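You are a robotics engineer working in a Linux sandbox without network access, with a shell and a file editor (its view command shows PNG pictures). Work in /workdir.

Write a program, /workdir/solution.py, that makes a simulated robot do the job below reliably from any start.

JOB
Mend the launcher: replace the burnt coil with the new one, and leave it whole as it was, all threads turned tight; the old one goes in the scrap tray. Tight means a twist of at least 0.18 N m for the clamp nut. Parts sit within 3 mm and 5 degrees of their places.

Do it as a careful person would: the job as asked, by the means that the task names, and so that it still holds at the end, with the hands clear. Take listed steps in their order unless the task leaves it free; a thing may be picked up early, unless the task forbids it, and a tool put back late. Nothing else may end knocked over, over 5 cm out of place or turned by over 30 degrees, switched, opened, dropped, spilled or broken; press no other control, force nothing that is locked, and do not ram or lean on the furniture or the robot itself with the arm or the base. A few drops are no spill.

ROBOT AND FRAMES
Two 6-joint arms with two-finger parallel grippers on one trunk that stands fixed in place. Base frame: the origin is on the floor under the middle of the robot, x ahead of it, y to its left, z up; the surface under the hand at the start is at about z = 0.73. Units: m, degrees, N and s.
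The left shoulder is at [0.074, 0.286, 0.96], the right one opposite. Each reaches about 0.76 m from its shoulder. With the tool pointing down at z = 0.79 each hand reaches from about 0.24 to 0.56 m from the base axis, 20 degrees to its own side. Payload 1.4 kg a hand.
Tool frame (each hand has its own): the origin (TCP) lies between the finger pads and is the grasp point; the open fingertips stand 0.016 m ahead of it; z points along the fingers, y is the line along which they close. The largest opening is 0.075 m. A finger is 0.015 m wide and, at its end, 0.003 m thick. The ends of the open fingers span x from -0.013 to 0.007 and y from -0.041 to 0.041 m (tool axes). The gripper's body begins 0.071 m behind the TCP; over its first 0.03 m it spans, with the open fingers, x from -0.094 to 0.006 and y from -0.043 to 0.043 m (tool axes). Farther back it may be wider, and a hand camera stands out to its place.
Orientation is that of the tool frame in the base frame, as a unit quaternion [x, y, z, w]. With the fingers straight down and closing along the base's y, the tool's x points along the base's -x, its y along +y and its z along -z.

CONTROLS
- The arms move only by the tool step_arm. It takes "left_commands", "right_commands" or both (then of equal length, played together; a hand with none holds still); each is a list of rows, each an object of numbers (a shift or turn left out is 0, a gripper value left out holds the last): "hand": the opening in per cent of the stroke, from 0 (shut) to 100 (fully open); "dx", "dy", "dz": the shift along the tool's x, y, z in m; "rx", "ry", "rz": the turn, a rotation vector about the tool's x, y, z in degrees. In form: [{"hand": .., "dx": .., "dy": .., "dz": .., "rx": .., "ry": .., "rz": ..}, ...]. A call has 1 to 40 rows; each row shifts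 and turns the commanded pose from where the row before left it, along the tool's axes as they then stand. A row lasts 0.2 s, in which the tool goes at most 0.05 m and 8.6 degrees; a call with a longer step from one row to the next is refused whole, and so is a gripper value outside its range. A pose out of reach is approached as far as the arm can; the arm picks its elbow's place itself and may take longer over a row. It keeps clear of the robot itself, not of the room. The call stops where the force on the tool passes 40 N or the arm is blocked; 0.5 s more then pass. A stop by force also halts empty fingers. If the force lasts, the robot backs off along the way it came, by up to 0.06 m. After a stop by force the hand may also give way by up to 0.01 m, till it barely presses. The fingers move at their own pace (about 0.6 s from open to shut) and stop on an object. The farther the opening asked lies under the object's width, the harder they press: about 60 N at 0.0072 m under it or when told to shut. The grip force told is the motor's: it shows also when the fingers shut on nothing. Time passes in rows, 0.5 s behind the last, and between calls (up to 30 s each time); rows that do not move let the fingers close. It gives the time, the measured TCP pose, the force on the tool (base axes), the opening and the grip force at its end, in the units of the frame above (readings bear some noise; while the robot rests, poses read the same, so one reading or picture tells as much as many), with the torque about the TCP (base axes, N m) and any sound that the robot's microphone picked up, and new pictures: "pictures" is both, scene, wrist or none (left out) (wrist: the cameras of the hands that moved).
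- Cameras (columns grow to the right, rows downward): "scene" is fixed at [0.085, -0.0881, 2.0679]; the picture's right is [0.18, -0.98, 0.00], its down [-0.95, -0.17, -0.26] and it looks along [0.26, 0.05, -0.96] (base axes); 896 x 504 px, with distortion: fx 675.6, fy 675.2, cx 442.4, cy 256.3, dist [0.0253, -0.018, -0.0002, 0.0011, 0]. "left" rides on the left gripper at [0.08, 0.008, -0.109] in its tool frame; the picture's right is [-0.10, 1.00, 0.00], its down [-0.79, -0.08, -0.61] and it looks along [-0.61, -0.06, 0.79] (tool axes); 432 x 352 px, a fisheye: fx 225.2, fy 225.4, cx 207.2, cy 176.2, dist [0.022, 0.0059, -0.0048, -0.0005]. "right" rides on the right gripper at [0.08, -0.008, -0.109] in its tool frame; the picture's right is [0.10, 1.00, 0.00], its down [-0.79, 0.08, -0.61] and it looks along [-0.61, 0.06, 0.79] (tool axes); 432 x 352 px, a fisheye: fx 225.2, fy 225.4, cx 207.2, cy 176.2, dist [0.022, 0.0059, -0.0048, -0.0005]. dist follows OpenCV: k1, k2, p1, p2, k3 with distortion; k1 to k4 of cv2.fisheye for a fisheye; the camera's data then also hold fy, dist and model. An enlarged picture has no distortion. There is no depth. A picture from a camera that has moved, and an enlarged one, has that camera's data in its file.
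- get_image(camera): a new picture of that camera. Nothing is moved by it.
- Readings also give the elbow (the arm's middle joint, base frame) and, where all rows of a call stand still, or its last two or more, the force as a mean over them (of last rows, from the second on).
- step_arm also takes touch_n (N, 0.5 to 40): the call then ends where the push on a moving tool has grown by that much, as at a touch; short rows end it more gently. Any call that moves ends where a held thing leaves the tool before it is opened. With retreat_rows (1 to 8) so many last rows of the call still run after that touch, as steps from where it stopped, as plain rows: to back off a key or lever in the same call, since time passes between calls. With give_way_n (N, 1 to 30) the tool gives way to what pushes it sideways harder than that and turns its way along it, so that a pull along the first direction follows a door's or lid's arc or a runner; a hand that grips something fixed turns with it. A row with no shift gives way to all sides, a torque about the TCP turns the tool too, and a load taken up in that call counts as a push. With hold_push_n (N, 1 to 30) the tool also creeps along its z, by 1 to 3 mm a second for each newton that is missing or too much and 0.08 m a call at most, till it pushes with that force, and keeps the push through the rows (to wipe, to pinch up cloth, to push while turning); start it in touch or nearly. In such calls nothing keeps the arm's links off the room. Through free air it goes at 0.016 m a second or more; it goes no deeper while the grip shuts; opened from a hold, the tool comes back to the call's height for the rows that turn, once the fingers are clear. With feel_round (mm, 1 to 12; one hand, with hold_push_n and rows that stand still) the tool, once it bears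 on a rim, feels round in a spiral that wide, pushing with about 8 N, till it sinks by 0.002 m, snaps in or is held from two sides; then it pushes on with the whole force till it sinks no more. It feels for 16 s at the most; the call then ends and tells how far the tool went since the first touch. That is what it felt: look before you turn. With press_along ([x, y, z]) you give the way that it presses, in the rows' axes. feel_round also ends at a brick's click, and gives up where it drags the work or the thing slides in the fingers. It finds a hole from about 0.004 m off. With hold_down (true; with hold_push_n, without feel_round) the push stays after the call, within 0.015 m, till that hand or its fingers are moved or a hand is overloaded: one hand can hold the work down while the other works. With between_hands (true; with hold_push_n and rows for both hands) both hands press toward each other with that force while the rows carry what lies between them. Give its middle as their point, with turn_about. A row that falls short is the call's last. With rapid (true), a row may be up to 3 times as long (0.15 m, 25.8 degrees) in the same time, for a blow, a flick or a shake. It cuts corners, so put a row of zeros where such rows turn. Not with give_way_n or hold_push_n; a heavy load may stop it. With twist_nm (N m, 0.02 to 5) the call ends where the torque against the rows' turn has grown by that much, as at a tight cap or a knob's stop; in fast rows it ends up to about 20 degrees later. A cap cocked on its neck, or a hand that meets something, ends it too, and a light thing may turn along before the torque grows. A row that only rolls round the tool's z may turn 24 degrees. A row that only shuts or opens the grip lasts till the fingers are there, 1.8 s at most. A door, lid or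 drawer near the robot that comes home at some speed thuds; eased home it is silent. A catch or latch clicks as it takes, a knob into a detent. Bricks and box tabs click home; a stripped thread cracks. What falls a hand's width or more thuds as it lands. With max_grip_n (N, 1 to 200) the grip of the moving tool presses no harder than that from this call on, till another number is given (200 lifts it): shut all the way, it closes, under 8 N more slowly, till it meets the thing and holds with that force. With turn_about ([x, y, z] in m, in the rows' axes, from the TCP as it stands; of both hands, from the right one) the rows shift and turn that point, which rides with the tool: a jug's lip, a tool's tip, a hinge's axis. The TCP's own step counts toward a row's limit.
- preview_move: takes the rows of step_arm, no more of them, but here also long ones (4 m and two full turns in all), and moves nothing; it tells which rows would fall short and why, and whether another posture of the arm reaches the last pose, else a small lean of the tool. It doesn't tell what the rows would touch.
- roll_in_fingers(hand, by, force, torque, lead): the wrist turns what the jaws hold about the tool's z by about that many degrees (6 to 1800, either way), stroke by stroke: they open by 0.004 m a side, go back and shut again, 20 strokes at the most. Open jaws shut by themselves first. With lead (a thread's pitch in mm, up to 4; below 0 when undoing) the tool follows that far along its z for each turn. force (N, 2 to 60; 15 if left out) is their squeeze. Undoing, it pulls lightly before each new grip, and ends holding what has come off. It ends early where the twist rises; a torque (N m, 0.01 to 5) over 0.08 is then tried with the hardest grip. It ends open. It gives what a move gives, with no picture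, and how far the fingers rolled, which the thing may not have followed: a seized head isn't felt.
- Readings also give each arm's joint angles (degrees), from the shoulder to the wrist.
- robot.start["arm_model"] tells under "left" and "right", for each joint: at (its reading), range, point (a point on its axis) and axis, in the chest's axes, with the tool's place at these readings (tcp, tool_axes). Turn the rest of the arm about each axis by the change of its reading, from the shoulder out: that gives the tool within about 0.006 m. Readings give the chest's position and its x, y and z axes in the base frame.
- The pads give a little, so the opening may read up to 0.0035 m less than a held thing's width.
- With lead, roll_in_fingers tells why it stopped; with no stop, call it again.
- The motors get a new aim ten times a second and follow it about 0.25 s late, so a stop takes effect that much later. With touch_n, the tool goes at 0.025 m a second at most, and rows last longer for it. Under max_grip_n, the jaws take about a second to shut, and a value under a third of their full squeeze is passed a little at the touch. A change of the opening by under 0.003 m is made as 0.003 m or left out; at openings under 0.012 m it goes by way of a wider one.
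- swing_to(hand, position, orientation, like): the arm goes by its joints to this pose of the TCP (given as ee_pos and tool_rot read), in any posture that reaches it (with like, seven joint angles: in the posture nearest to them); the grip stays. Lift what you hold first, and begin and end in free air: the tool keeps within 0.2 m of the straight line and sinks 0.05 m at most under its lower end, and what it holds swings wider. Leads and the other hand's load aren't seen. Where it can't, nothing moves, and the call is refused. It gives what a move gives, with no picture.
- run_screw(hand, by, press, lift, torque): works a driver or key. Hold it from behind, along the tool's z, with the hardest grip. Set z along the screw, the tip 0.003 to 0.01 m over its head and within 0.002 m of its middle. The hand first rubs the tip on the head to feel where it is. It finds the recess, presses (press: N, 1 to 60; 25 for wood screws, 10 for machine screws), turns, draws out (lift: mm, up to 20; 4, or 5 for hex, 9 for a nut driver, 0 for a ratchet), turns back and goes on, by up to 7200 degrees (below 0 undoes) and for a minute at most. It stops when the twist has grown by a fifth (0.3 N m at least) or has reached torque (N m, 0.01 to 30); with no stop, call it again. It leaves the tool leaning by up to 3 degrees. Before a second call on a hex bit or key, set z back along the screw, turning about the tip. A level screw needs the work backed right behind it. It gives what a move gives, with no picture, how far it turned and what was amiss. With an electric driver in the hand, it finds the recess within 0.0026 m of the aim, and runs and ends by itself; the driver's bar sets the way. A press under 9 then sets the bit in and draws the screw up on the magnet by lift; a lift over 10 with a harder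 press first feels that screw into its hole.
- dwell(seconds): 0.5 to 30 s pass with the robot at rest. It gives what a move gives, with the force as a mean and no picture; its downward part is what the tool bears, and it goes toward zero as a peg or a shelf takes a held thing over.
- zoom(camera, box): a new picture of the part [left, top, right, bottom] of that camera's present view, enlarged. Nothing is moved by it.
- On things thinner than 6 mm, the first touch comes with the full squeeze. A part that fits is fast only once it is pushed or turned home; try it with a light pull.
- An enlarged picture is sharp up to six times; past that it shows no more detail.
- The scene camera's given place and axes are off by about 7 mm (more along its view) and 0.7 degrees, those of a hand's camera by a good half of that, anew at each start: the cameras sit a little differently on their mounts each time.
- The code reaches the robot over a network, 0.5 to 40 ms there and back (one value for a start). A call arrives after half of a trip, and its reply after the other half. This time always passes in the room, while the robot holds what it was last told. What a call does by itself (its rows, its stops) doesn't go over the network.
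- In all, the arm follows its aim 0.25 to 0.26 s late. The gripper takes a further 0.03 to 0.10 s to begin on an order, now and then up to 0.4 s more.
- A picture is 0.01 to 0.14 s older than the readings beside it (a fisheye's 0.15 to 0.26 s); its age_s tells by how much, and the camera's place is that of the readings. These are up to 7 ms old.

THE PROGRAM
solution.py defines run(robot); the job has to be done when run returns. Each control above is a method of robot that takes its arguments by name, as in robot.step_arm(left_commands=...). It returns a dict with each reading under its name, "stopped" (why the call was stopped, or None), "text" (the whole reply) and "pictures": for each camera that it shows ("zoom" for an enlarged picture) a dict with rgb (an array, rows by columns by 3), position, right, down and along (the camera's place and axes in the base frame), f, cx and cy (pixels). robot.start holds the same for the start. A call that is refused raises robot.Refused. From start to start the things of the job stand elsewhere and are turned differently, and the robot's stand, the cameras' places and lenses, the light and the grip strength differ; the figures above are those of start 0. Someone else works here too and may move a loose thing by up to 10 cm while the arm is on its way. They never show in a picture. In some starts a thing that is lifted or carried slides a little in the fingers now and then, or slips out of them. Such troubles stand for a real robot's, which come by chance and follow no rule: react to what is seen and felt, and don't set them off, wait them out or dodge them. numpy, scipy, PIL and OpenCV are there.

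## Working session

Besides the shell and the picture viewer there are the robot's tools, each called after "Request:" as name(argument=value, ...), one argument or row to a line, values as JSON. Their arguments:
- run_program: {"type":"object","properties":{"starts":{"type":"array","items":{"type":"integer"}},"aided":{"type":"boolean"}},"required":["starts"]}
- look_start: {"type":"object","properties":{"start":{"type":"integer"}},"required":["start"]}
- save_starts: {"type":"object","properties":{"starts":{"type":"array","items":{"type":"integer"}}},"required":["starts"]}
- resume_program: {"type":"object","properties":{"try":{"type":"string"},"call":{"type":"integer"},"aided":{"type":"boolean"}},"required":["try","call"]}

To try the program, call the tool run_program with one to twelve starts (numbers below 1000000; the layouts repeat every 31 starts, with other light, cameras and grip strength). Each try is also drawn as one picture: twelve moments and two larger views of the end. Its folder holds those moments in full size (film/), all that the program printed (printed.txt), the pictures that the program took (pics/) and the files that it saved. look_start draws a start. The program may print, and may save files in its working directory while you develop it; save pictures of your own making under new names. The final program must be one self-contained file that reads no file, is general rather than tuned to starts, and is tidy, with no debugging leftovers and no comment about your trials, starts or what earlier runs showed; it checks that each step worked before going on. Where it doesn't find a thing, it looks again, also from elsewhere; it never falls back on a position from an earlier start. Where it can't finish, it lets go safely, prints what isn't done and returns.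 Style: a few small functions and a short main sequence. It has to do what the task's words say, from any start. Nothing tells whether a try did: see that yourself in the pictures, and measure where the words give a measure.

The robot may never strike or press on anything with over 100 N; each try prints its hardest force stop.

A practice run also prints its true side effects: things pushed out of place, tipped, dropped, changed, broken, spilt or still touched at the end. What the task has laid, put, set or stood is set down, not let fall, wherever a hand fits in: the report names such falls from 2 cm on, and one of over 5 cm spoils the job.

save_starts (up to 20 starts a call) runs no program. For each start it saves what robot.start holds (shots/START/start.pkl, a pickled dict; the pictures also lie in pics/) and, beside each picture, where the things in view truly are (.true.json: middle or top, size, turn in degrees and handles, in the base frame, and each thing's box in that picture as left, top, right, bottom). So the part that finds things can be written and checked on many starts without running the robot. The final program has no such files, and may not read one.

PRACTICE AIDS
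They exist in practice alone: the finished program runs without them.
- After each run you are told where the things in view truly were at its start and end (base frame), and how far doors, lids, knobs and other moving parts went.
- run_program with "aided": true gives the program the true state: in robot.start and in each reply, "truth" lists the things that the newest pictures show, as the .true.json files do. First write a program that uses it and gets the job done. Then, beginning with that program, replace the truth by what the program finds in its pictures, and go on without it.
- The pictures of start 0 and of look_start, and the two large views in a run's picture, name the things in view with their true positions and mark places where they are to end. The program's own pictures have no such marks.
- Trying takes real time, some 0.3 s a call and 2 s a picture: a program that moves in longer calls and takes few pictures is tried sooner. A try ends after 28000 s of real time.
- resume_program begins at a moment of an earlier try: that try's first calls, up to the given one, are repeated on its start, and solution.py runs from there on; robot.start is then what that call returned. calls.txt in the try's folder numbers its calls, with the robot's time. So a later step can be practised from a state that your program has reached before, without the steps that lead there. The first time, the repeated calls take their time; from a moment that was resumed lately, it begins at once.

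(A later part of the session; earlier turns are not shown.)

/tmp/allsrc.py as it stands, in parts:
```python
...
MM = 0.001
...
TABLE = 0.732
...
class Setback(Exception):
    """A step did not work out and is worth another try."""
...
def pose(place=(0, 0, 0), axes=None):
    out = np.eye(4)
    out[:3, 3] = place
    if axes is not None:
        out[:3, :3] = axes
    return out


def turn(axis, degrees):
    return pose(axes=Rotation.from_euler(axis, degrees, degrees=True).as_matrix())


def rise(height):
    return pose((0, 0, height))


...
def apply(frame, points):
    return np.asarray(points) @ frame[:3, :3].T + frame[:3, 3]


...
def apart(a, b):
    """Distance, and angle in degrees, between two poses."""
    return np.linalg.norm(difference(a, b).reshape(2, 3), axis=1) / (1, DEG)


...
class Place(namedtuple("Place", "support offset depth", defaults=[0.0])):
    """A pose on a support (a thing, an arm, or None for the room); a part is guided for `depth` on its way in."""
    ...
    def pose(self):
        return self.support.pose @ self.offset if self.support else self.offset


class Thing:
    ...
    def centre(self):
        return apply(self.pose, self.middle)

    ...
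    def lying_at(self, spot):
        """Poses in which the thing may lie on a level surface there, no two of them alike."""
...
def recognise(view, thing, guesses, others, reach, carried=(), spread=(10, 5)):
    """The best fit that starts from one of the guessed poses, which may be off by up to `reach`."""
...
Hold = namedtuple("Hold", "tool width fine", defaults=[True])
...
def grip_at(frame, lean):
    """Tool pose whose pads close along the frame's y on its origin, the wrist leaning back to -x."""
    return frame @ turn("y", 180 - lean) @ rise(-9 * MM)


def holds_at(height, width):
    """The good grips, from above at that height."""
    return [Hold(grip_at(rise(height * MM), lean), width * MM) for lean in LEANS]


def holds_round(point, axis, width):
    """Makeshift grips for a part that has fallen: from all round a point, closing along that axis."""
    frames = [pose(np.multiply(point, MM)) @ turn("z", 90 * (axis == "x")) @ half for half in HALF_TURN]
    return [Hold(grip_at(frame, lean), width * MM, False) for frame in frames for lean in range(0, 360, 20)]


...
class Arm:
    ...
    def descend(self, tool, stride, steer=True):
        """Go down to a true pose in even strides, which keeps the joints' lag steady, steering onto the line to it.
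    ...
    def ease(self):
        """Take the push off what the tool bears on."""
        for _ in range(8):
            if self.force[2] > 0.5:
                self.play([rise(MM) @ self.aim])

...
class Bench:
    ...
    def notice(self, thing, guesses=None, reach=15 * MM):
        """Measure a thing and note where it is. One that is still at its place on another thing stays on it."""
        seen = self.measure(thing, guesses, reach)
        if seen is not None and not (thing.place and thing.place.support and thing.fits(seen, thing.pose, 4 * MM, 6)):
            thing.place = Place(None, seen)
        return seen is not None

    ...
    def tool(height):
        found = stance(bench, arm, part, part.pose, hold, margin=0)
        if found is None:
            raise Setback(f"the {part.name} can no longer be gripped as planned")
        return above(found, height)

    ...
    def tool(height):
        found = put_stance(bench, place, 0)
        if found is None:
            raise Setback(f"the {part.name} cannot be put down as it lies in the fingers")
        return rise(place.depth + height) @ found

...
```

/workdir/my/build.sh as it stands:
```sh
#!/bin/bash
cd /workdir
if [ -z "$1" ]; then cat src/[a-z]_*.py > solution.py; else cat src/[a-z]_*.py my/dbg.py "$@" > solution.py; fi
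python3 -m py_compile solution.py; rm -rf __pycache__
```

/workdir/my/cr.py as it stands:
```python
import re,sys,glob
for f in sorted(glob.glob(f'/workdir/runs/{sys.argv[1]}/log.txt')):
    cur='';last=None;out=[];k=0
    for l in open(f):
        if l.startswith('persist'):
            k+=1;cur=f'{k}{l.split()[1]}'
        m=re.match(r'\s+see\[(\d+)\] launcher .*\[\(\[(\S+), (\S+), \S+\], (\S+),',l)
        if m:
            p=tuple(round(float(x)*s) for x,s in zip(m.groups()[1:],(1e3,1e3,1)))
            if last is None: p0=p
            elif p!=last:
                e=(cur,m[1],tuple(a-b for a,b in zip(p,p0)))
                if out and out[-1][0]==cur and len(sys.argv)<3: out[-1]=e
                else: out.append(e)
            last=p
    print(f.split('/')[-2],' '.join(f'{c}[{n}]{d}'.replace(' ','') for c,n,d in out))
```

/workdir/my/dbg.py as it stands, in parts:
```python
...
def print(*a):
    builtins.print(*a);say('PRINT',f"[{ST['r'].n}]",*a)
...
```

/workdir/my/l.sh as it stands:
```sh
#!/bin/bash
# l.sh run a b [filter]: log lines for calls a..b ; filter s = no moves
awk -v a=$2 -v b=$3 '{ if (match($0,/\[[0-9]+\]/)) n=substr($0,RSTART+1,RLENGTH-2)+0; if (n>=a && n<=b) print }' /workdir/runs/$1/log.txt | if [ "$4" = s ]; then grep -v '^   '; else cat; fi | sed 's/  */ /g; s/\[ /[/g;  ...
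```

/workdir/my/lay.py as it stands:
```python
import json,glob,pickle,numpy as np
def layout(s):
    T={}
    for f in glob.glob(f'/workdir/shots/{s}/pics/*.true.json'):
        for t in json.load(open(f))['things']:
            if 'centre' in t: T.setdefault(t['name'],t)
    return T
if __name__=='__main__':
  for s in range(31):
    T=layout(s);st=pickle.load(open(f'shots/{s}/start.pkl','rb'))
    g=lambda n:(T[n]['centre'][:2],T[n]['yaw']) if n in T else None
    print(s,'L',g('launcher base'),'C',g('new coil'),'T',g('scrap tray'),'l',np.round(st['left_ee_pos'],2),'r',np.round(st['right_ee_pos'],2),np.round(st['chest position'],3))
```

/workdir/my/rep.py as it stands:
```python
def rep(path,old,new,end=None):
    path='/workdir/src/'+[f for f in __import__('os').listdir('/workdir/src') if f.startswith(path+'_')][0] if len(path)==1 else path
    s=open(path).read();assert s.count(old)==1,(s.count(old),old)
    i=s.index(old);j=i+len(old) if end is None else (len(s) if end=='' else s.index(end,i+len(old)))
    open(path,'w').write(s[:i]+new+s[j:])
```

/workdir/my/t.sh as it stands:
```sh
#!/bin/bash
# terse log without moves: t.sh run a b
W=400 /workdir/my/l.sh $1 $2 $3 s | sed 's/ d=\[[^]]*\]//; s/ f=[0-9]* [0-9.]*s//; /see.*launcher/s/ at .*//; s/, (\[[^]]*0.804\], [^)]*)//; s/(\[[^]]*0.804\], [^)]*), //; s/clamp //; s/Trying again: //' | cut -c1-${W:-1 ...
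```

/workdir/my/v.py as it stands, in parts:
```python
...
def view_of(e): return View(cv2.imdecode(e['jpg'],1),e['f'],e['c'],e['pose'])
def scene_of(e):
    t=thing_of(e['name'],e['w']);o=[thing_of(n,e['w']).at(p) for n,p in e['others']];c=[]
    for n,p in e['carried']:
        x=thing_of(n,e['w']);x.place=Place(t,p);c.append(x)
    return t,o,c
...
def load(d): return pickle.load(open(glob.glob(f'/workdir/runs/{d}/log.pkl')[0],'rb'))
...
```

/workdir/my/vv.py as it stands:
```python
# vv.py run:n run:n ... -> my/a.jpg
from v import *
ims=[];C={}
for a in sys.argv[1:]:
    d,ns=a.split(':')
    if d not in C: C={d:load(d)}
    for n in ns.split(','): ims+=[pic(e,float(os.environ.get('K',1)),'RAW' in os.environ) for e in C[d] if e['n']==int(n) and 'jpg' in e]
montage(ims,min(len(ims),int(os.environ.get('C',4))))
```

```bash
cd /workdir; my/t.sh 026_start65 118 255 | grep -v "wide" | cut -c1-140 | head -70; cd my;  PYTHONPATH=.:$PYTHONPATH python3 cr.py '026_start65' all | head -20
```

```text
 see[118] nut 0.20 g=5 at [389.5 -170.3 40.] h=-89 tilt=7.4 [([0.453, -0.15, 0.748], -147.0, 180)]
PRINT [118] the nut is not seen in the fingers.
back_off[118]
 see[122] nut 0.11 g=1 at [401.5 -175.7 20.9] h=-89 tilt=1.1 [([0.453, -0.15, 0.748], -147.0, 180)]
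 see[126] launcher 0.92 g=1
 see[127] nut 0.11 g=1 at [412.5 -184.9 29.6] h=-89 tilt=0.8 [([0.453, -0.15, 0.748], -147.0, 180)]
 see[129] nut 0.57 g=26 at [451.3 -149.3 19.7] h=-0 tilt=179.5 [([0.453, -0.15, 0.748], -147.0, 180)]
 see[130] nut 0.58 g=1 at [451.2 -149.3 19.8] h=-0 tilt=179.7 [([0.453, -0.15, 0.748], -147.0, 180)]
plan[130] nut 
 -> right hold 67 [339. 0. 14.] h=90 tilt=90.0 15.6s
approach[130] nut 
 see[135] launcher 0.94 g=1
 see[136] nut 0.58 g=1 at [454. -149.8 13.3] h=-0 tilt=179.3 [([0.453, -0.15, 0.748], -147.0, 180)]
 see[139] launcher 0.95 g=1
 see[140] nut 0.63 g=1 at [454.1 -150. 13.5] h=-0 tilt=179.3 [([0.453, -0.15, 0.748], -147.0, 180)]
grasp[151] nut 
bring[162] [339. 0. 14.] h=90 tilt=90.0
 see[166] nut 0.48 g=5 at [340.9 -10.1 41.3] h=-63 tilt=98.1 [([0.34, -0.004, 0.772], 178.0, 90)]
PRINT [166] the nut is not seen in the fingers.
back_off[166]
let_go[168]
release[214] [395.1 -162.9 15.6] h=-115 tilt=124.6
 see[222] nut 0.27 g=1 at [401.5 -163.7 10.6] h=-112 tilt=130.0 [([0.403, -0.164, 0.741], 105.0, 180)]
 see[226] launcher 0.95 g=1
 see[227] nut 0.39 g=1 at [400.9 -163.3 11.6] h=-119 tilt=119.4 [([0.403, -0.164, 0.741], 105.0, 180)]
 see[229] nut 0.75 g=26 at [403.9 -163.7 6.3] h=0 tilt=0.5 [([0.403, -0.164, 0.741], 105.0, 180)]
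 see[230] nut 0.75 g=1 at [404.2 -163.9 5.7] h=0 tilt=0.3 [([0.403, -0.164, 0.741], 105.0, 180)]
plan[230] nut 
 -> right hold 0 [387. -162. 9.] h=-0 tilt=0.0 0.1s
approach[230] nut 
 see[235] nut 0.65 g=1 at [404.9 -164.7 4.8] h=0 tilt=0.5 [([0.403, -0.164, 0.741], 105.0, 180)]
 see[238] nut 0.53 g=1 at [404.3 -164.8 4.8] h=0 tilt=0.4 [([0.403, -0.164, 0.741], 105.0, 180)]
PRINT [238] the nut is not where it was.
back_off[238]
 see[242] nut 0.48 g=1 at [404.1 -164.3 6.8] h=0 tilt=4.5 [([0.403, -0.164, 0.741], 105.0, 180)]
 see[246] launcher 0.94 g=1
 see[247] nut 0.71 g=1 at [403.8 -163.6 6.3] h=-0 tilt=0.4 [([0.403, -0.164, 0.741], 105.0, 180)]
 see[248] nut 0.73 g=1 at [404. -163.6 6.1] h=-0 tilt=0.4 [([0.403, -0.164, 0.741], 105.0, 180)]
plan[248] nut 
 -> right hold 0 [387. -162. 9.] h=-0 tilt=0.0 0.1s
approach[248] nut 
 see[253] nut 0.46 g=1 at [403.9 -163.6 6.5] h=0 tilt=4.3 [([0.403, -0.164, 0.741], 105.0, 180)]
PRINT [253] the nut is not where it was.
back_off[253]
026_start65 2take_off[226](-7,5,-4)
```

```bash
cd /workdir/my; PYTHONPATH=. python3 - <<'E'
from rep import rep
rep('c','''        if np.any(np.abs(middle - size / 2) > size / 2 - 10) or off_axis > 1.6 * z:
            return None
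        half = np.clip(lens["f"] * np.arctan(radius / np.hypot(off_axis, z)), 30, 150)
''','''        half = np.clip(lens["f"] * np.arctan(radius / np.hypot(off_axis, z)), 30, 150)
        if np.any(np.abs(middle - size / 2) > (size + half) / 2 - 25) or off_axis > 1.7 * z:
            return None
''')
rep('d','''        arm, guesses = self.arm, guesses or [thing.pose]
''','''        arm, guesses = self.arm, guesses or thing.whereabouts()
''')
rep('a','''    def tumbled_at(self, spot):''','''    def whereabouts(self):
        """Its pose and, for a loose part, the other ways in which it might be lying there."""
        foot = np.r_[self.centre[:2], apply(self.pose, self.points)[:, 2].min()]
        return [self.pose] + (self.lying_at(foot) if self.holds and not self.place.support else [])

    def tumbled_at(self, spot):''')
rep('e','''bench.notice(nut, reach=10 * MM)''','''bench.notice(nut, [nut.pose], 10 * MM)''')
rep('e','''    table = min(TABLE, apply(where''','''    table = min(TABLE + 4 * MM, apply(where''')
rep('e','''    if arm.descend(tool(0), 4 * MM):
        raise Setback(f"the fingers met something on their way to the {part.name}")
''','''    if arm.descend(tool(0), 4 * MM):
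        if apart(arm.pose, tool(0))[0] > 3 * MM:
            raise Setback(f"the fingers met something on their way to the {part.name}")
        arm.ease()
''')
rep('b','''    holds = holds_at(4.6, 27) + holds_round((0, 0, 3.5), "y", 27) + holds_round((0, 0, -2), "y", 27)
''','''    holds = holds_at(4.6, 27) + holds_round((0, 0, 3.5), "y", 27) + holds_round((0, 0, -2), "y", 27)
    holds += [Hold(grip_at(turn("x", side) @ rise(3 * MM), 0), 18 * MM, False) for side in (-90, 90)]
''')
E
cd ..; my/build.sh my/none.py; cat my/ld.py my/pl2.py; cd my; (ONLY="clamp nut" PYTHONPATH=.:$PYTHONPATH timeout 570 python3 reg.py '026_start6[456]' '026_start71' | cut -c1-100 | tail -70)
```

```text
# loads the concatenated sources into the caller's namespace: from ld import *
import os;os.environ["OMP_NUM_THREADS"]=os.environ["OPENBLAS_NUM_THREADS"]="1"
import glob,pickle,sys,time,json,os
sys.path.insert(0,'/workdir/my')
_src=''.join(open(f).read() for f in sorted(glob.glob('/workdir/src/[a-z]_*.py')))
open('/tmp/allsrc.py','w').write(_src)
exec(compile(_src,'/tmp/allsrc.py','exec'))
np.set_printoptions(precision=2,suppress=True,linewidth=200)
def V(e): c=e['c'];return View(c['rgb'],c['f'],(c['cx'],c['cy']),e['pose'])
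def draw(v,traced,things,k=2,txt=''):
    im=cv2.resize(v.rgb[...,::-1].astype(np.uint8),None,fx=k,fy=k,interpolation=cv2.INTER_CUBIC)
    for t in traced:
        P,a,c=outline(v,t,[o for o in things if o is not t])
        if len(P):
            uv=v.project(P);m,w=find_edges(v,uv,a,c,2)
            for p,mm,ww in zip(uv,m,w):
                cv2.circle(im,tuple(np.round(((p+.5)*k-.5)*16).astype(int).tolist()),int(10*k),(0,255,0) if abs(mm)<1 and ww>.1 else (255,0,255),-1,cv2.LINE_AA,4)
    cv2.putText(im,txt,(4,16),0,.5,(0,0,0),3);cv2.putText(im,txt,(4,16),0,.5,(0,255,255),1)
    return im
def montage(ims,cols,out='/workdir/my/a.jpg'):
    H=max(i.shape[0] for i in ims);W=max(i.shape[1] for i in ims);P=[]
    for i in ims:
        p=np.zeros((H,W,3),np.uint8);p[:i.shape[0],:i.shape[1]]=i;P.append(p)
    while len(P)%cols:P.append(P[0]*0)
    cv2.imwrite(out,np.vstack([np.hstack(P[i:i+cols]) for i in range(0,len(P),cols)]),[1,92])
def tw(T): return to_twist(T)/np.repeat([MM,DEG],3)
def mmdeg(v): return np.round(v/np.repeat([MM,DEG],3),1)
class Fake:
    def __init__(s,k): s.start=pickle.load(open(f'/workdir/shots/{k}/start.pkl','rb'))
from pl import *
rng=np.random.default_rng(int(sys.argv[1]))
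bad=0
for i in range(int(sys.argv[2])):
    s=rng.integers(31);b=mk(s)
    for p in b.nuts+[b.bridge]: go(b,p,stops(b,p,p.rests[:1]))
    b.burnt.place=Place(b.tray,rise(4*MM)@b.burnt.rests[0])
    k=rng.integers(3);part,goal=[(b.new,b.coil_seat),(b.bridge,b.bridge_seat),(b.nuts[1],b.studs[1])][k]
    if k>0: b.new.place=b.coil_seat
    if k>1: b.bridge.place=b.bridge_seat
    r=rng.integers(len(part.rests));c=part.centre
    while 1:
        a=rng.uniform(0,7);P=on_table(c[:2]+rng.uniform(.04,.1)*np.array([np.cos(a),np.sin(a)]),rng.uniform(-180,180))@part.rests[r]
        if min(t.gap(apply(P,part.points)) for t in b.known(part))>5*MM: break
    part.place=Place(None,P);t0=time.time();o=go(b,part,[goal]);bad+='NOWAY' in o
    if 'NOWAY' in o or i<10: print(s,part.name,r,ps(P),':',o,f'{time.time()-t0:.0f}s')
print(bad)
026_start64 241 clamp nut H 0.29->0.33 [ 21.7   4.6  -2.3   6.3 -64.1  -0.5] from guess [ 16.8  -6.3
026_start64 255 clamp nut  0.29->0.33 [-5.6 -8.8  2.1  0.   0.   1. ] from guess [ -6.4  -5.7   9.  
026_start64 256 clamp nut  0.20->0.42 [  0.3   7.6 -17.6  55.9  66.4 105.1] from guess [  0.   11.5 
026_start64 257 clamp nut  0.27->0.34 [-0.9 -2.  -2.8 80.6 32.9 77.4] from guess [ -2.9   3.4  -8.3 
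026_start64 259 clamp nut  0.32->0.37 [ -7.1 -11.6   8.2  -1.   -0.8   2.9] from guess [ -5.9  -5.  
026_start64 268 clamp nut  0.67->0.67 [ 0.7 -0.1 -0.7 -3.3 -0.2 -3.7] from guess [ 17.9   1.5  -4.7 
026_start64 269 clamp nut  0.72->0.71 [ 11.3   1.  -11.6  -1.9  -0.1  -1.1] from guess [ 0.8  0.  -0
026_start64 381 clamp nut H 0.52->0.85 [ 0.1 -0.8 -0.6 -1.9  0.2 -2.3] from guess [ 0.2 -2.2 -0.2  0
026_start64 761 clamp nut  0.53->0.70 [ 0.3 -0.4 -0.1 -3.3 -0.  -2.6] from guess [-0.  -0.7 -0.5 -3.
026_start64 765 clamp nut  0.52->0.70 [-0.1  0.7 -0.2  2.8  0.   1.4] from guess [ 0.   0.1 -0.2 -0.
026_start64 779 clamp nut  0.52->0.69 [ 0.1 -0.2 -0.1 -3.3  0.  -1.8] from guess [-0.3  0.  -0.3 -3.
026_start65 118 clamp nut H 0.20->0.36 [  7.   10.1  -0.3  -1.4 -25.2  -2.3] from guess [  4.8   4.6
026_start65 129 clamp nut  0.57->0.60 [ 0.4 -0.1 -0.4  0.4  2.8 -0. ] from guess [   8.5    2.6    4
026_start65 130 clamp nut  0.58->0.58 [ 2.2 -0.1 -2.8  0.4  2.9 -0. ] from guess [ 2.1 -0.1 -2.6  0.
026_start65 136 clamp nut  0.58->0.86 [-0.2  0.4  2.8  2.1  1.1 -0. ] from guess [ 2.7 -0.  -3.7  1.
026_start65 166 clamp nut H 0.48->0.84 [ 0.   7.5  0.8 10.  -0.3 -1.3] from guess [ 2.5 -1.2 -0.7  2
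026_start65 222 clamp nut  0.27->0.36 [ 0.5  0.1 -0.7  1.3  0.6  1.8] from guess [ 7.  -0.8 -5.7  1.
026_start65 227 clamp nut  0.39->0.41 [ 1.1 -0.2 -1.5  0.9  0.8  1.1] from guess [ 6.9 -0.6 -5.5 -3.
026_start65 238 clamp nut  0.53->0.58 [-0.   0.   0.1  0.1 -0.2 -0. ] from guess [-0.6 -0.1  0.1  0.
026_start65 242 clamp nut  0.48->0.57 [ 0.1  0.1 -0.1  0.4  0.5  0. ] from guess [-0.7  0.5  1.8  3.
026_start65 276 clamp nut  0.53->0.60 [ 0.1  0.  -0.1 -0.1  0.2 -0. ] from guess [-0.1 -0.7 -0.1 -0.
026_start65 280 clamp nut  0.54->0.56 [ 0.2  0.1 -0.1  0.3  0.4  0. ] from guess [ 0.  -0.7  1.7  2.
026_start65 294 clamp nut  0.46->0.58 [ 0.1  0.   0.4  0.3 -1.2 -0. ] from guess [-0.1 -0.8 -0.6 -0.
026_start65 298 clamp nut  0.47->0.59 [-0.5 -0.1  0.8  2.6  0.5  0.2] from guess [ 0.1 -0.7  0.9  2.
026_start65 304 clamp nut  0.61->0.76 [-2.2  0.3  4.1 -0.6 -1.1  0. ] from guess [ 0.4 -0.1 -0.5 -0.
026_start65 312 clamp nut  0.51->0.56 [ 0.1  0.  -0.  -0.1  0.1  0. ] from guess [-0.7  0.6  0.6 -0.
026_start66 148 clamp nut  0.75->0.74 [ 1.9  1.2 -3.4  0.3 -0.7 -0. ] from guess [  4.1   2.   -0.3 
026_start66 149 clamp nut  0.71->0.73 [ 2.2  1.4 -3.9  0.3 -0.8 -0. ] from guess [ 2.1  1.3 -3.9  0.
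026_start66 201 clamp nut  0.76->0.79 [ 1.   0.5 -1.2  0.  -0.9 -0. ] from guess [ 1.3 -0.3  1.   0.
026_start66 214 clamp nut  0.54->0.83 [ 0.2 -0.4  2.7 -1.2 -1.8 -0. ] from guess [ 6.2  0.7  0.2 -0.
026_start66 218 clamp nut  0.60->0.81 [ 0.2 -0.4  3.  -1.  -2.1 -0. ] from guess [ 6.1  0.7  1.1 -0.
026_start66 219 clamp nut  0.59->0.81 [ 0.3 -0.3  2.9 -0.6 -2.3 -0. ] from guess [ 0.3 -0.3  3.  -0.
026_start66 278 clamp nut  0.58->0.81 [ 0.2 -0.4  2.8 -0.9 -2.1 -0. ] from guess [ 7.2 -0.   0.3 -0.
026_start66 282 clamp nut  0.66->0.81 [ 0.2 -0.4  3.  -1.1 -2.1 -0. ] from guess [-0.2 -0.   3.4 -1.
026_start66 300 clamp nut  0.69->0.82 [ 0.8  0.3 -1.4 -1.2  3.7  0.1] from guess [-6.  -2.3 -0.2 -2.
026_start66 464 clamp nut  0.63->0.80 [ 0.2 -0.4  2.8 -1.5 -1.6  0. ] from guess [ 6.1  0.4  1.5 -0.
026_start66 470 clamp nut  0.71->0.68 [ 0.7 -0.5 -1.3  1.3  2.2  0. ] from guess [-5.9  1.   2.7 -0.
026_start66 479 clamp nut  0.62->0.83 [ 0.2 -0.1  1.7 -0.3 -1.7 -0. ] from guess [ 0.4 -0.2  2.  -0.
026_start66 480 clamp nut  0.57->0.79 [ 0.3 -0.1  2.6  0.5 -2.  -0.1] from guess [ 0.3 -0.2  3.4  0.
026_start66 485 clamp nut  0.60->0.83 [ 0.3 -0.4  2.9 -0.9 -2.1 -0. ] from guess [ 0.9  1.1  1.8  0.
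026_start66 489 clamp nut  0.61->0.82 [ 0.3 -0.3  3.1 -0.3 -2.4 -0.1] from guess [ 0.1 -0.5  3.6 -0.
026_start71 134 clamp nut  0.70->0.74 [ 0.6 -0.3 -2.4  0.1 -0.1 -0.1] from guess [  -2.2   -1.     4
026_start71 135 clamp nut  0.71->0.77 [ 0.5 -0.2 -2.  -0.  -0.2 -0. ] from guess [ 0.6 -0.2 -2.3 -0.
026_start71 140 clamp nut  0.76->0.80 [ 1.2 -0.3 -4.2  0.1  1.6  0.2] from guess [-1.6 -0.5 -4.8  0.
026_start71 222 clamp nut  0.54->0.77 [-0.1  1.4 -0.3  3.   0.   1. ] from guess [ 0.3  0.7 -0.6 -0.
026_start71 235 clamp nut  0.50->0.75 [-0.1  1.3 -0.3  2.8  0.   1.3] from guess [ 0.1  0.3 -0.5 -1.
026_start71 265 clamp nut  0.67->0.73 [ 0.   0.2 -0.2 -3.4  0.  -1.2] from guess [-0.   0.3 -0.1 -3.
026_start71 274 clamp nut  0.48->0.76 [-0.1  1.5 -0.3  2.9  0.   1.1] from guess [-0.2  1.1 -0.5 -0.
('clamp nut', False) 182 old [0.46 0.53 0.7 ] new [0.56 0.69 0.82] failed max 0.42
('clamp nut', True) 25 old [0.45 0.48 0.58] new [0.81 0.83 0.86] failed max 0.36
```

```bash
cd /workdir/my; cat > t1.py <<'E'
from v import *
for r,ns in (('026_start65',(129,130,229,230,235,238,247,253)),('026_start64',(268,269))):
  for e in load(r):
    if e['kind']=='see' and e['n'] in ns:
        t,o,c=scene_of(e);t.place=Place(None,e['guesses'][0]);G=t.whereabouts() if len(e['guesses'])==1 else e['guesses']
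        t0=time.time();f=recognise(view_of(e),t,G,o,e['reach'],c,**e['k'])
        print(r,e['n'],f"{f.share:.2f}",((f.pose[:3,3]-[0,0,TABLE])*1e3).round(1),round(np.degrees(np.arccos(f.pose[2,2]))),e['truth'],round(time.time()-t0,1))
E
PYTHONPATH=.:$PYTHONPATH python3 t1.py; PYTHONPATH=.:$PYTHONPATH RAW=1 python3 vv.py 026_start65:129,229,235 026_start64:268
```

```text
026_start65 129 0.60 [ 451.7 -149.4   19.3] 178 [([0.453, -0.15, 0.748], -147.0, 180), ([0.556, -0.17, 0.804], -90.0, 0)] 0.5
026_start65 130 0.58 [ 453.4 -149.4   17. ] 177 [([0.453, -0.15, 0.748], -147.0, 180), ([0.556, -0.17, 0.804], -90.0, 0)] 0.4
026_start65 229 0.75 [ 404.  -163.7    6.2] 0 [([0.403, -0.164, 0.741], 105.0, 180), ([0.549, -0.168, 0.804], -94.0, 0)] 0.4
026_start65 230 0.76 [ 404.6 -164.     5.1] 0 [([0.403, -0.164, 0.741], 105.0, 180), ([0.549, -0.168, 0.804], -94.0, 0)] 0.5
026_start65 235 0.83 [ 405.2 -164.6    9.4] 177 [([0.403, -0.164, 0.741], 105.0, 180), ([0.549, -0.168, 0.804], -94.0, 0)] 0.9
026_start65 238 0.79 [ 404.7 -164.7    9.5] 177 [([0.403, -0.164, 0.741], 105.0, 180), ([0.549, -0.168, 0.804], -94.0, 0)] 0.9
026_start65 247 0.75 [ 404.  -163.6    6.2] 0 [([0.403, -0.164, 0.741], 105.0, 180), ([0.549, -0.168, 0.804], -94.0, 0)] 0.5
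026_start65 253 0.82 [ 404.4 -163.4   10.2] 177 [([0.403, -0.164, 0.741], 105.0, 180), ([0.549, -0.168, 0.804], -94.0, 0)] 0.9
026_start64 268 0.67 [ 611.  -286.7    4.3] 88 [([0.34, -0.199, 0.741], -10.0, 0), ([0.603, -0.299, 0.744], -178.0, 90)] 0.3
026_start64 269 0.71 [ 611.1 -286.5    4.5] 88 [([0.34, -0.199, 0.741], -10.0, 0), ([0.603, -0.299, 0.744], -178.0, 90)] 0.4
```

View /workdir/my/a.jpg

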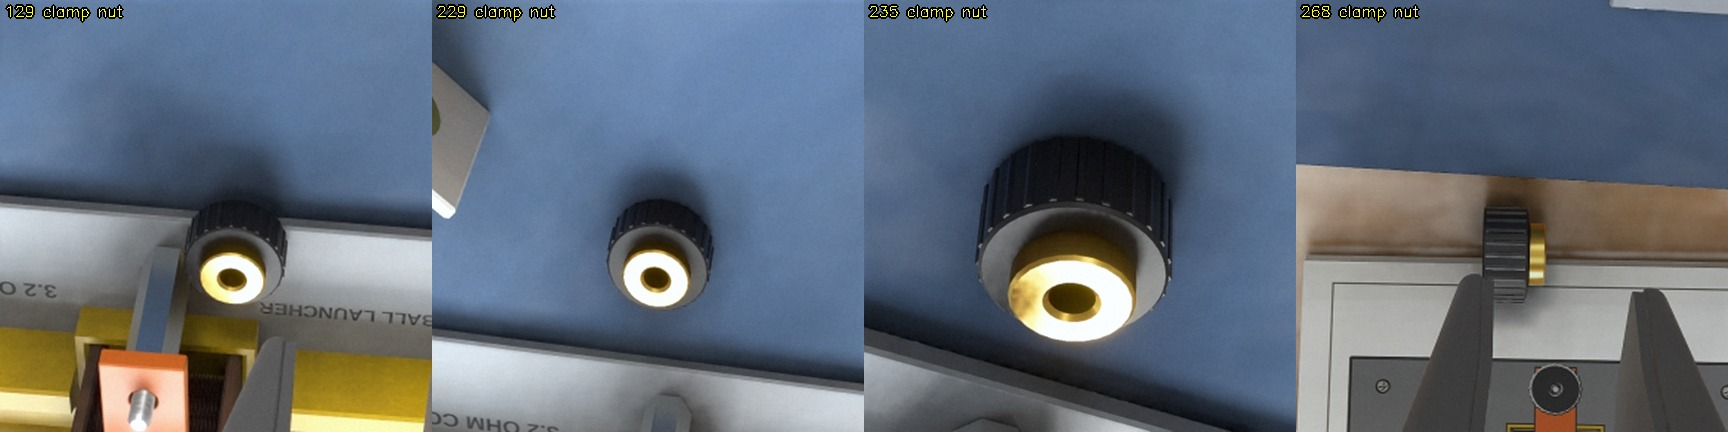

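```bash
cd /workdir; my/build.sh my/none.py; cd my; PYTHONPATH=.:$PYTHONPATH timeout 500 python3 pl.py | tail -32 | cut -c1-150
```

```text
0 (0.46,-0.17) r0>(0.34,-0.20) h-0 | r0>(0.34,-0.14) h-0 | r0>(0.39,-0.35) h-0 | r2>G | l0>(0.34,0.00) h-0 r0>G | r0>G | r0>G | r0>G 9s
1 (0.51,-0.07) r0>(0.39,-0.10) h-0 | r0>(0.39,-0.16) h-0 | r0>(0.44,-0.25) h-0 | r0>G | r0>G | r0>G | r0>G | r0>G 1s
2 (0.46,-0.17) r0>(0.34,-0.20) h-0 | r0>(0.34,-0.26) h-0 | r0>(0.39,-0.35) h-0 | r0>G | r0>G | r0>G | r0>G | r0>G 1s
3 (0.51,-0.17) r0>(0.40,-0.17) h-0 | r0>(0.38,-0.11) h-0 | r0>(0.44,-0.35) h-0 | r2>G | r0>G | r0>G | r0>G | r0>G 2s
4 (0.46,-0.02) r0>(0.34,-0.05) h-0 | r0>(0.34,0.01) h-0 | r0>(0.39,-0.20) h-0 | r0>G | l0>G | r0>G | r0>G | r0>G 1s
5 (0.56,-0.22) r0>(0.44,-0.30) h-0 | r0>(0.45,-0.16) h-0 | r0>(0.49,-0.40) h-0 | r2>G | r0>G | r0>G | r0>G | r0>G 1s
6 (0.51,-0.17) r0>(0.38,-0.13) h-0 | r0>(0.38,-0.27) h-0 | r0>(0.44,-0.35) h-0 | r0>G | r0>G | r0>G | r0>G | r0>G 1s
7 (0.46,-0.12) r0>(0.35,-0.19) h-0 | r0>(0.34,-0.25) h-0 | r0>(0.39,-0.31) h-0 | r0>G | r0>G | r0>G | r0>G | r0>G 1s
8 (0.51,-0.07) r0>(0.39,-0.10) h-0 | r0>(0.39,-0.16) h-0 | r0>(0.44,-0.25) h-0 | r0>G | r2>G | r0>G | r0>G | r0>G 1s
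9 (0.46,-0.17) r0>(0.34,-0.20) h-0 | r0>(0.34,-0.14) h-0 | r0>(0.39,-0.35) h-0 | r0>G | r0>G | r0>G | r0>G | r0>G 1s
10 (0.46,-0.07) r0>(0.34,-0.10) h-0 | r0>(0.34,-0.16) h-0 | r0>(0.39,-0.25) h-0 | r4>G | r3>G | r0>G | r0>G | r0>G 2s
11 (0.51,-0.22) r0>(0.39,-0.25) h-0 | r0>(0.39,-0.31) h-0 | r0>(0.44,-0.40) h-0 | r0>G | r0>G | r0>G | r0>G | r0>G 1s
12 (0.51,-0.22) r0>(0.39,-0.25) h-0 | r0>(0.39,-0.31) h-0 | r0>(0.44,-0.40) h-0 | r0>G | r0>G | r0>G | r0>G | r0>G 1s
13 (0.46,-0.12) r0>(0.34,-0.15) h-0 | r0>(0.34,-0.21) h-0 | r0>(0.39,-0.30) h-0 | r0>G | r0>G | r0>G | r0>G | r0>G 1s
14 (0.46,-0.12) r0>(0.34,-0.15) h-0 | r0>(0.34,-0.21) h-0 | r0>(0.39,-0.30) h-0 | r4>G | r0>G | r0>G | r0>G | r0>G 2s
15 (0.51,-0.07) r0>(0.40,-0.12) h-0 | r0>(0.39,-0.18) h-0 | r0>(0.44,-0.25) h-0 | r0>G | l5>(0.35,0.11) h-0 r0>G | r0>G | r0>G | r0>G 7s
16 (0.46,-0.12) r0>(0.34,-0.15) h-0 | r0>(0.34,-0.21) h-0 | r0>(0.39,-0.30) h-0 | r4>G | r0>G | r0>G | r0>G | r0>G 2s
17 (0.46,-0.22) r0>(0.34,-0.25) h-0 | r0>(0.34,-0.31) h-0 | r0>(0.39,-0.40) h-0 | r0>G | r0>G | r0>G | r0>G | r0>G 1s
18 (0.46,-0.22) r0>(0.34,-0.25) h-0 | r0>(0.34,-0.31) h-0 | r0>(0.39,-0.40) h-0 | r0>G | r0>G | r0>G | r0>G | r0>G 1s
19 (0.46,-0.07) r0>(0.34,-0.10) h-0 | r0>(0.34,-0.16) h-0 | r0>(0.39,-0.25) h-0 | r0>G | l0>G | r0>G | r0>G | r0>G 1s
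20 (0.51,-0.17) r0>(0.39,-0.20) h-0 | r0>(0.39,-0.14) h-0 | r0>(0.44,-0.35) h-0 | r0>G | r3>G | r0>G | r0>G | r0>G 1s
21 (0.46,-0.07) r0>(0.34,-0.10) h-0 | r0>(0.34,-0.16) h-0 | r0>(0.39,-0.25) h-0 | r0>G | r0>G | r0>G | r0>G | r0>G 1s
22 (0.51,-0.17) r0>(0.39,-0.20) h-0 | r0>(0.39,-0.14) h-0 | r0>(0.44,-0.35) h-0 | r0>G | r0>G | r0>G | r0>G | r0>G 1s
23 (0.51,-0.22) r0>(0.39,-0.25) h-0 | r0>(0.39,-0.31) h-0 | r0>(0.44,-0.40) h-0 | r0>G | r3>G | r0>G | r0>G | r0>G 1s
24 (0.46,-0.02) r0>(0.34,-0.05) h-0 | r0>(0.34,0.01) h-0 | r0>(0.39,-0.20) h-0 | r4>G | r2>G | r0>G | r0>G | r0>G 2s
25 (0.51,-0.17) r0>(0.39,-0.20) h-0 | r0>(0.39,-0.14) h-0 | r0>(0.44,-0.35) h-0 | r0>G | r0>G | r0>G | r0>G | r0>G 1s
26 (0.46,-0.12) r0>(0.34,-0.15) h-0 | r0>(0.34,-0.21) h-0 | r0>(0.39,-0.30) h-0 | r0>G | r0>G | r0>G | r0>G | r0>G 1s
27 (0.51,-0.07) r0>(0.39,-0.10) h-0 | r0>(0.39,-0.16) h-0 | r0>(0.44,-0.25) h-0 | r4>G | l2>G | r0>G | r0>G | r0>G 2s
28 (0.46,-0.12) r0>(0.34,-0.15) h-0 | r0>(0.34,-0.21) h-0 | r0>(0.39,-0.30) h-0 | r0>G | r0>G | r0>G | r0>G | r0>G 1s
29 (0.46,-0.12) r0>(0.34,-0.19) h-0 | r0>(0.34,-0.25) h-0 | r0>(0.39,-0.31) h-0 | r0>G | r0>G | r0>G | r0>G | r0>G 1s
30 (0.46,-0.12) r0>(0.34,-0.21) h-0 | r0>(0.35,-0.07) h-0 | r0>(0.39,-0.30) h-0 | r0>G | r0>G | r0>G | r0>G | r0>G 1s
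```

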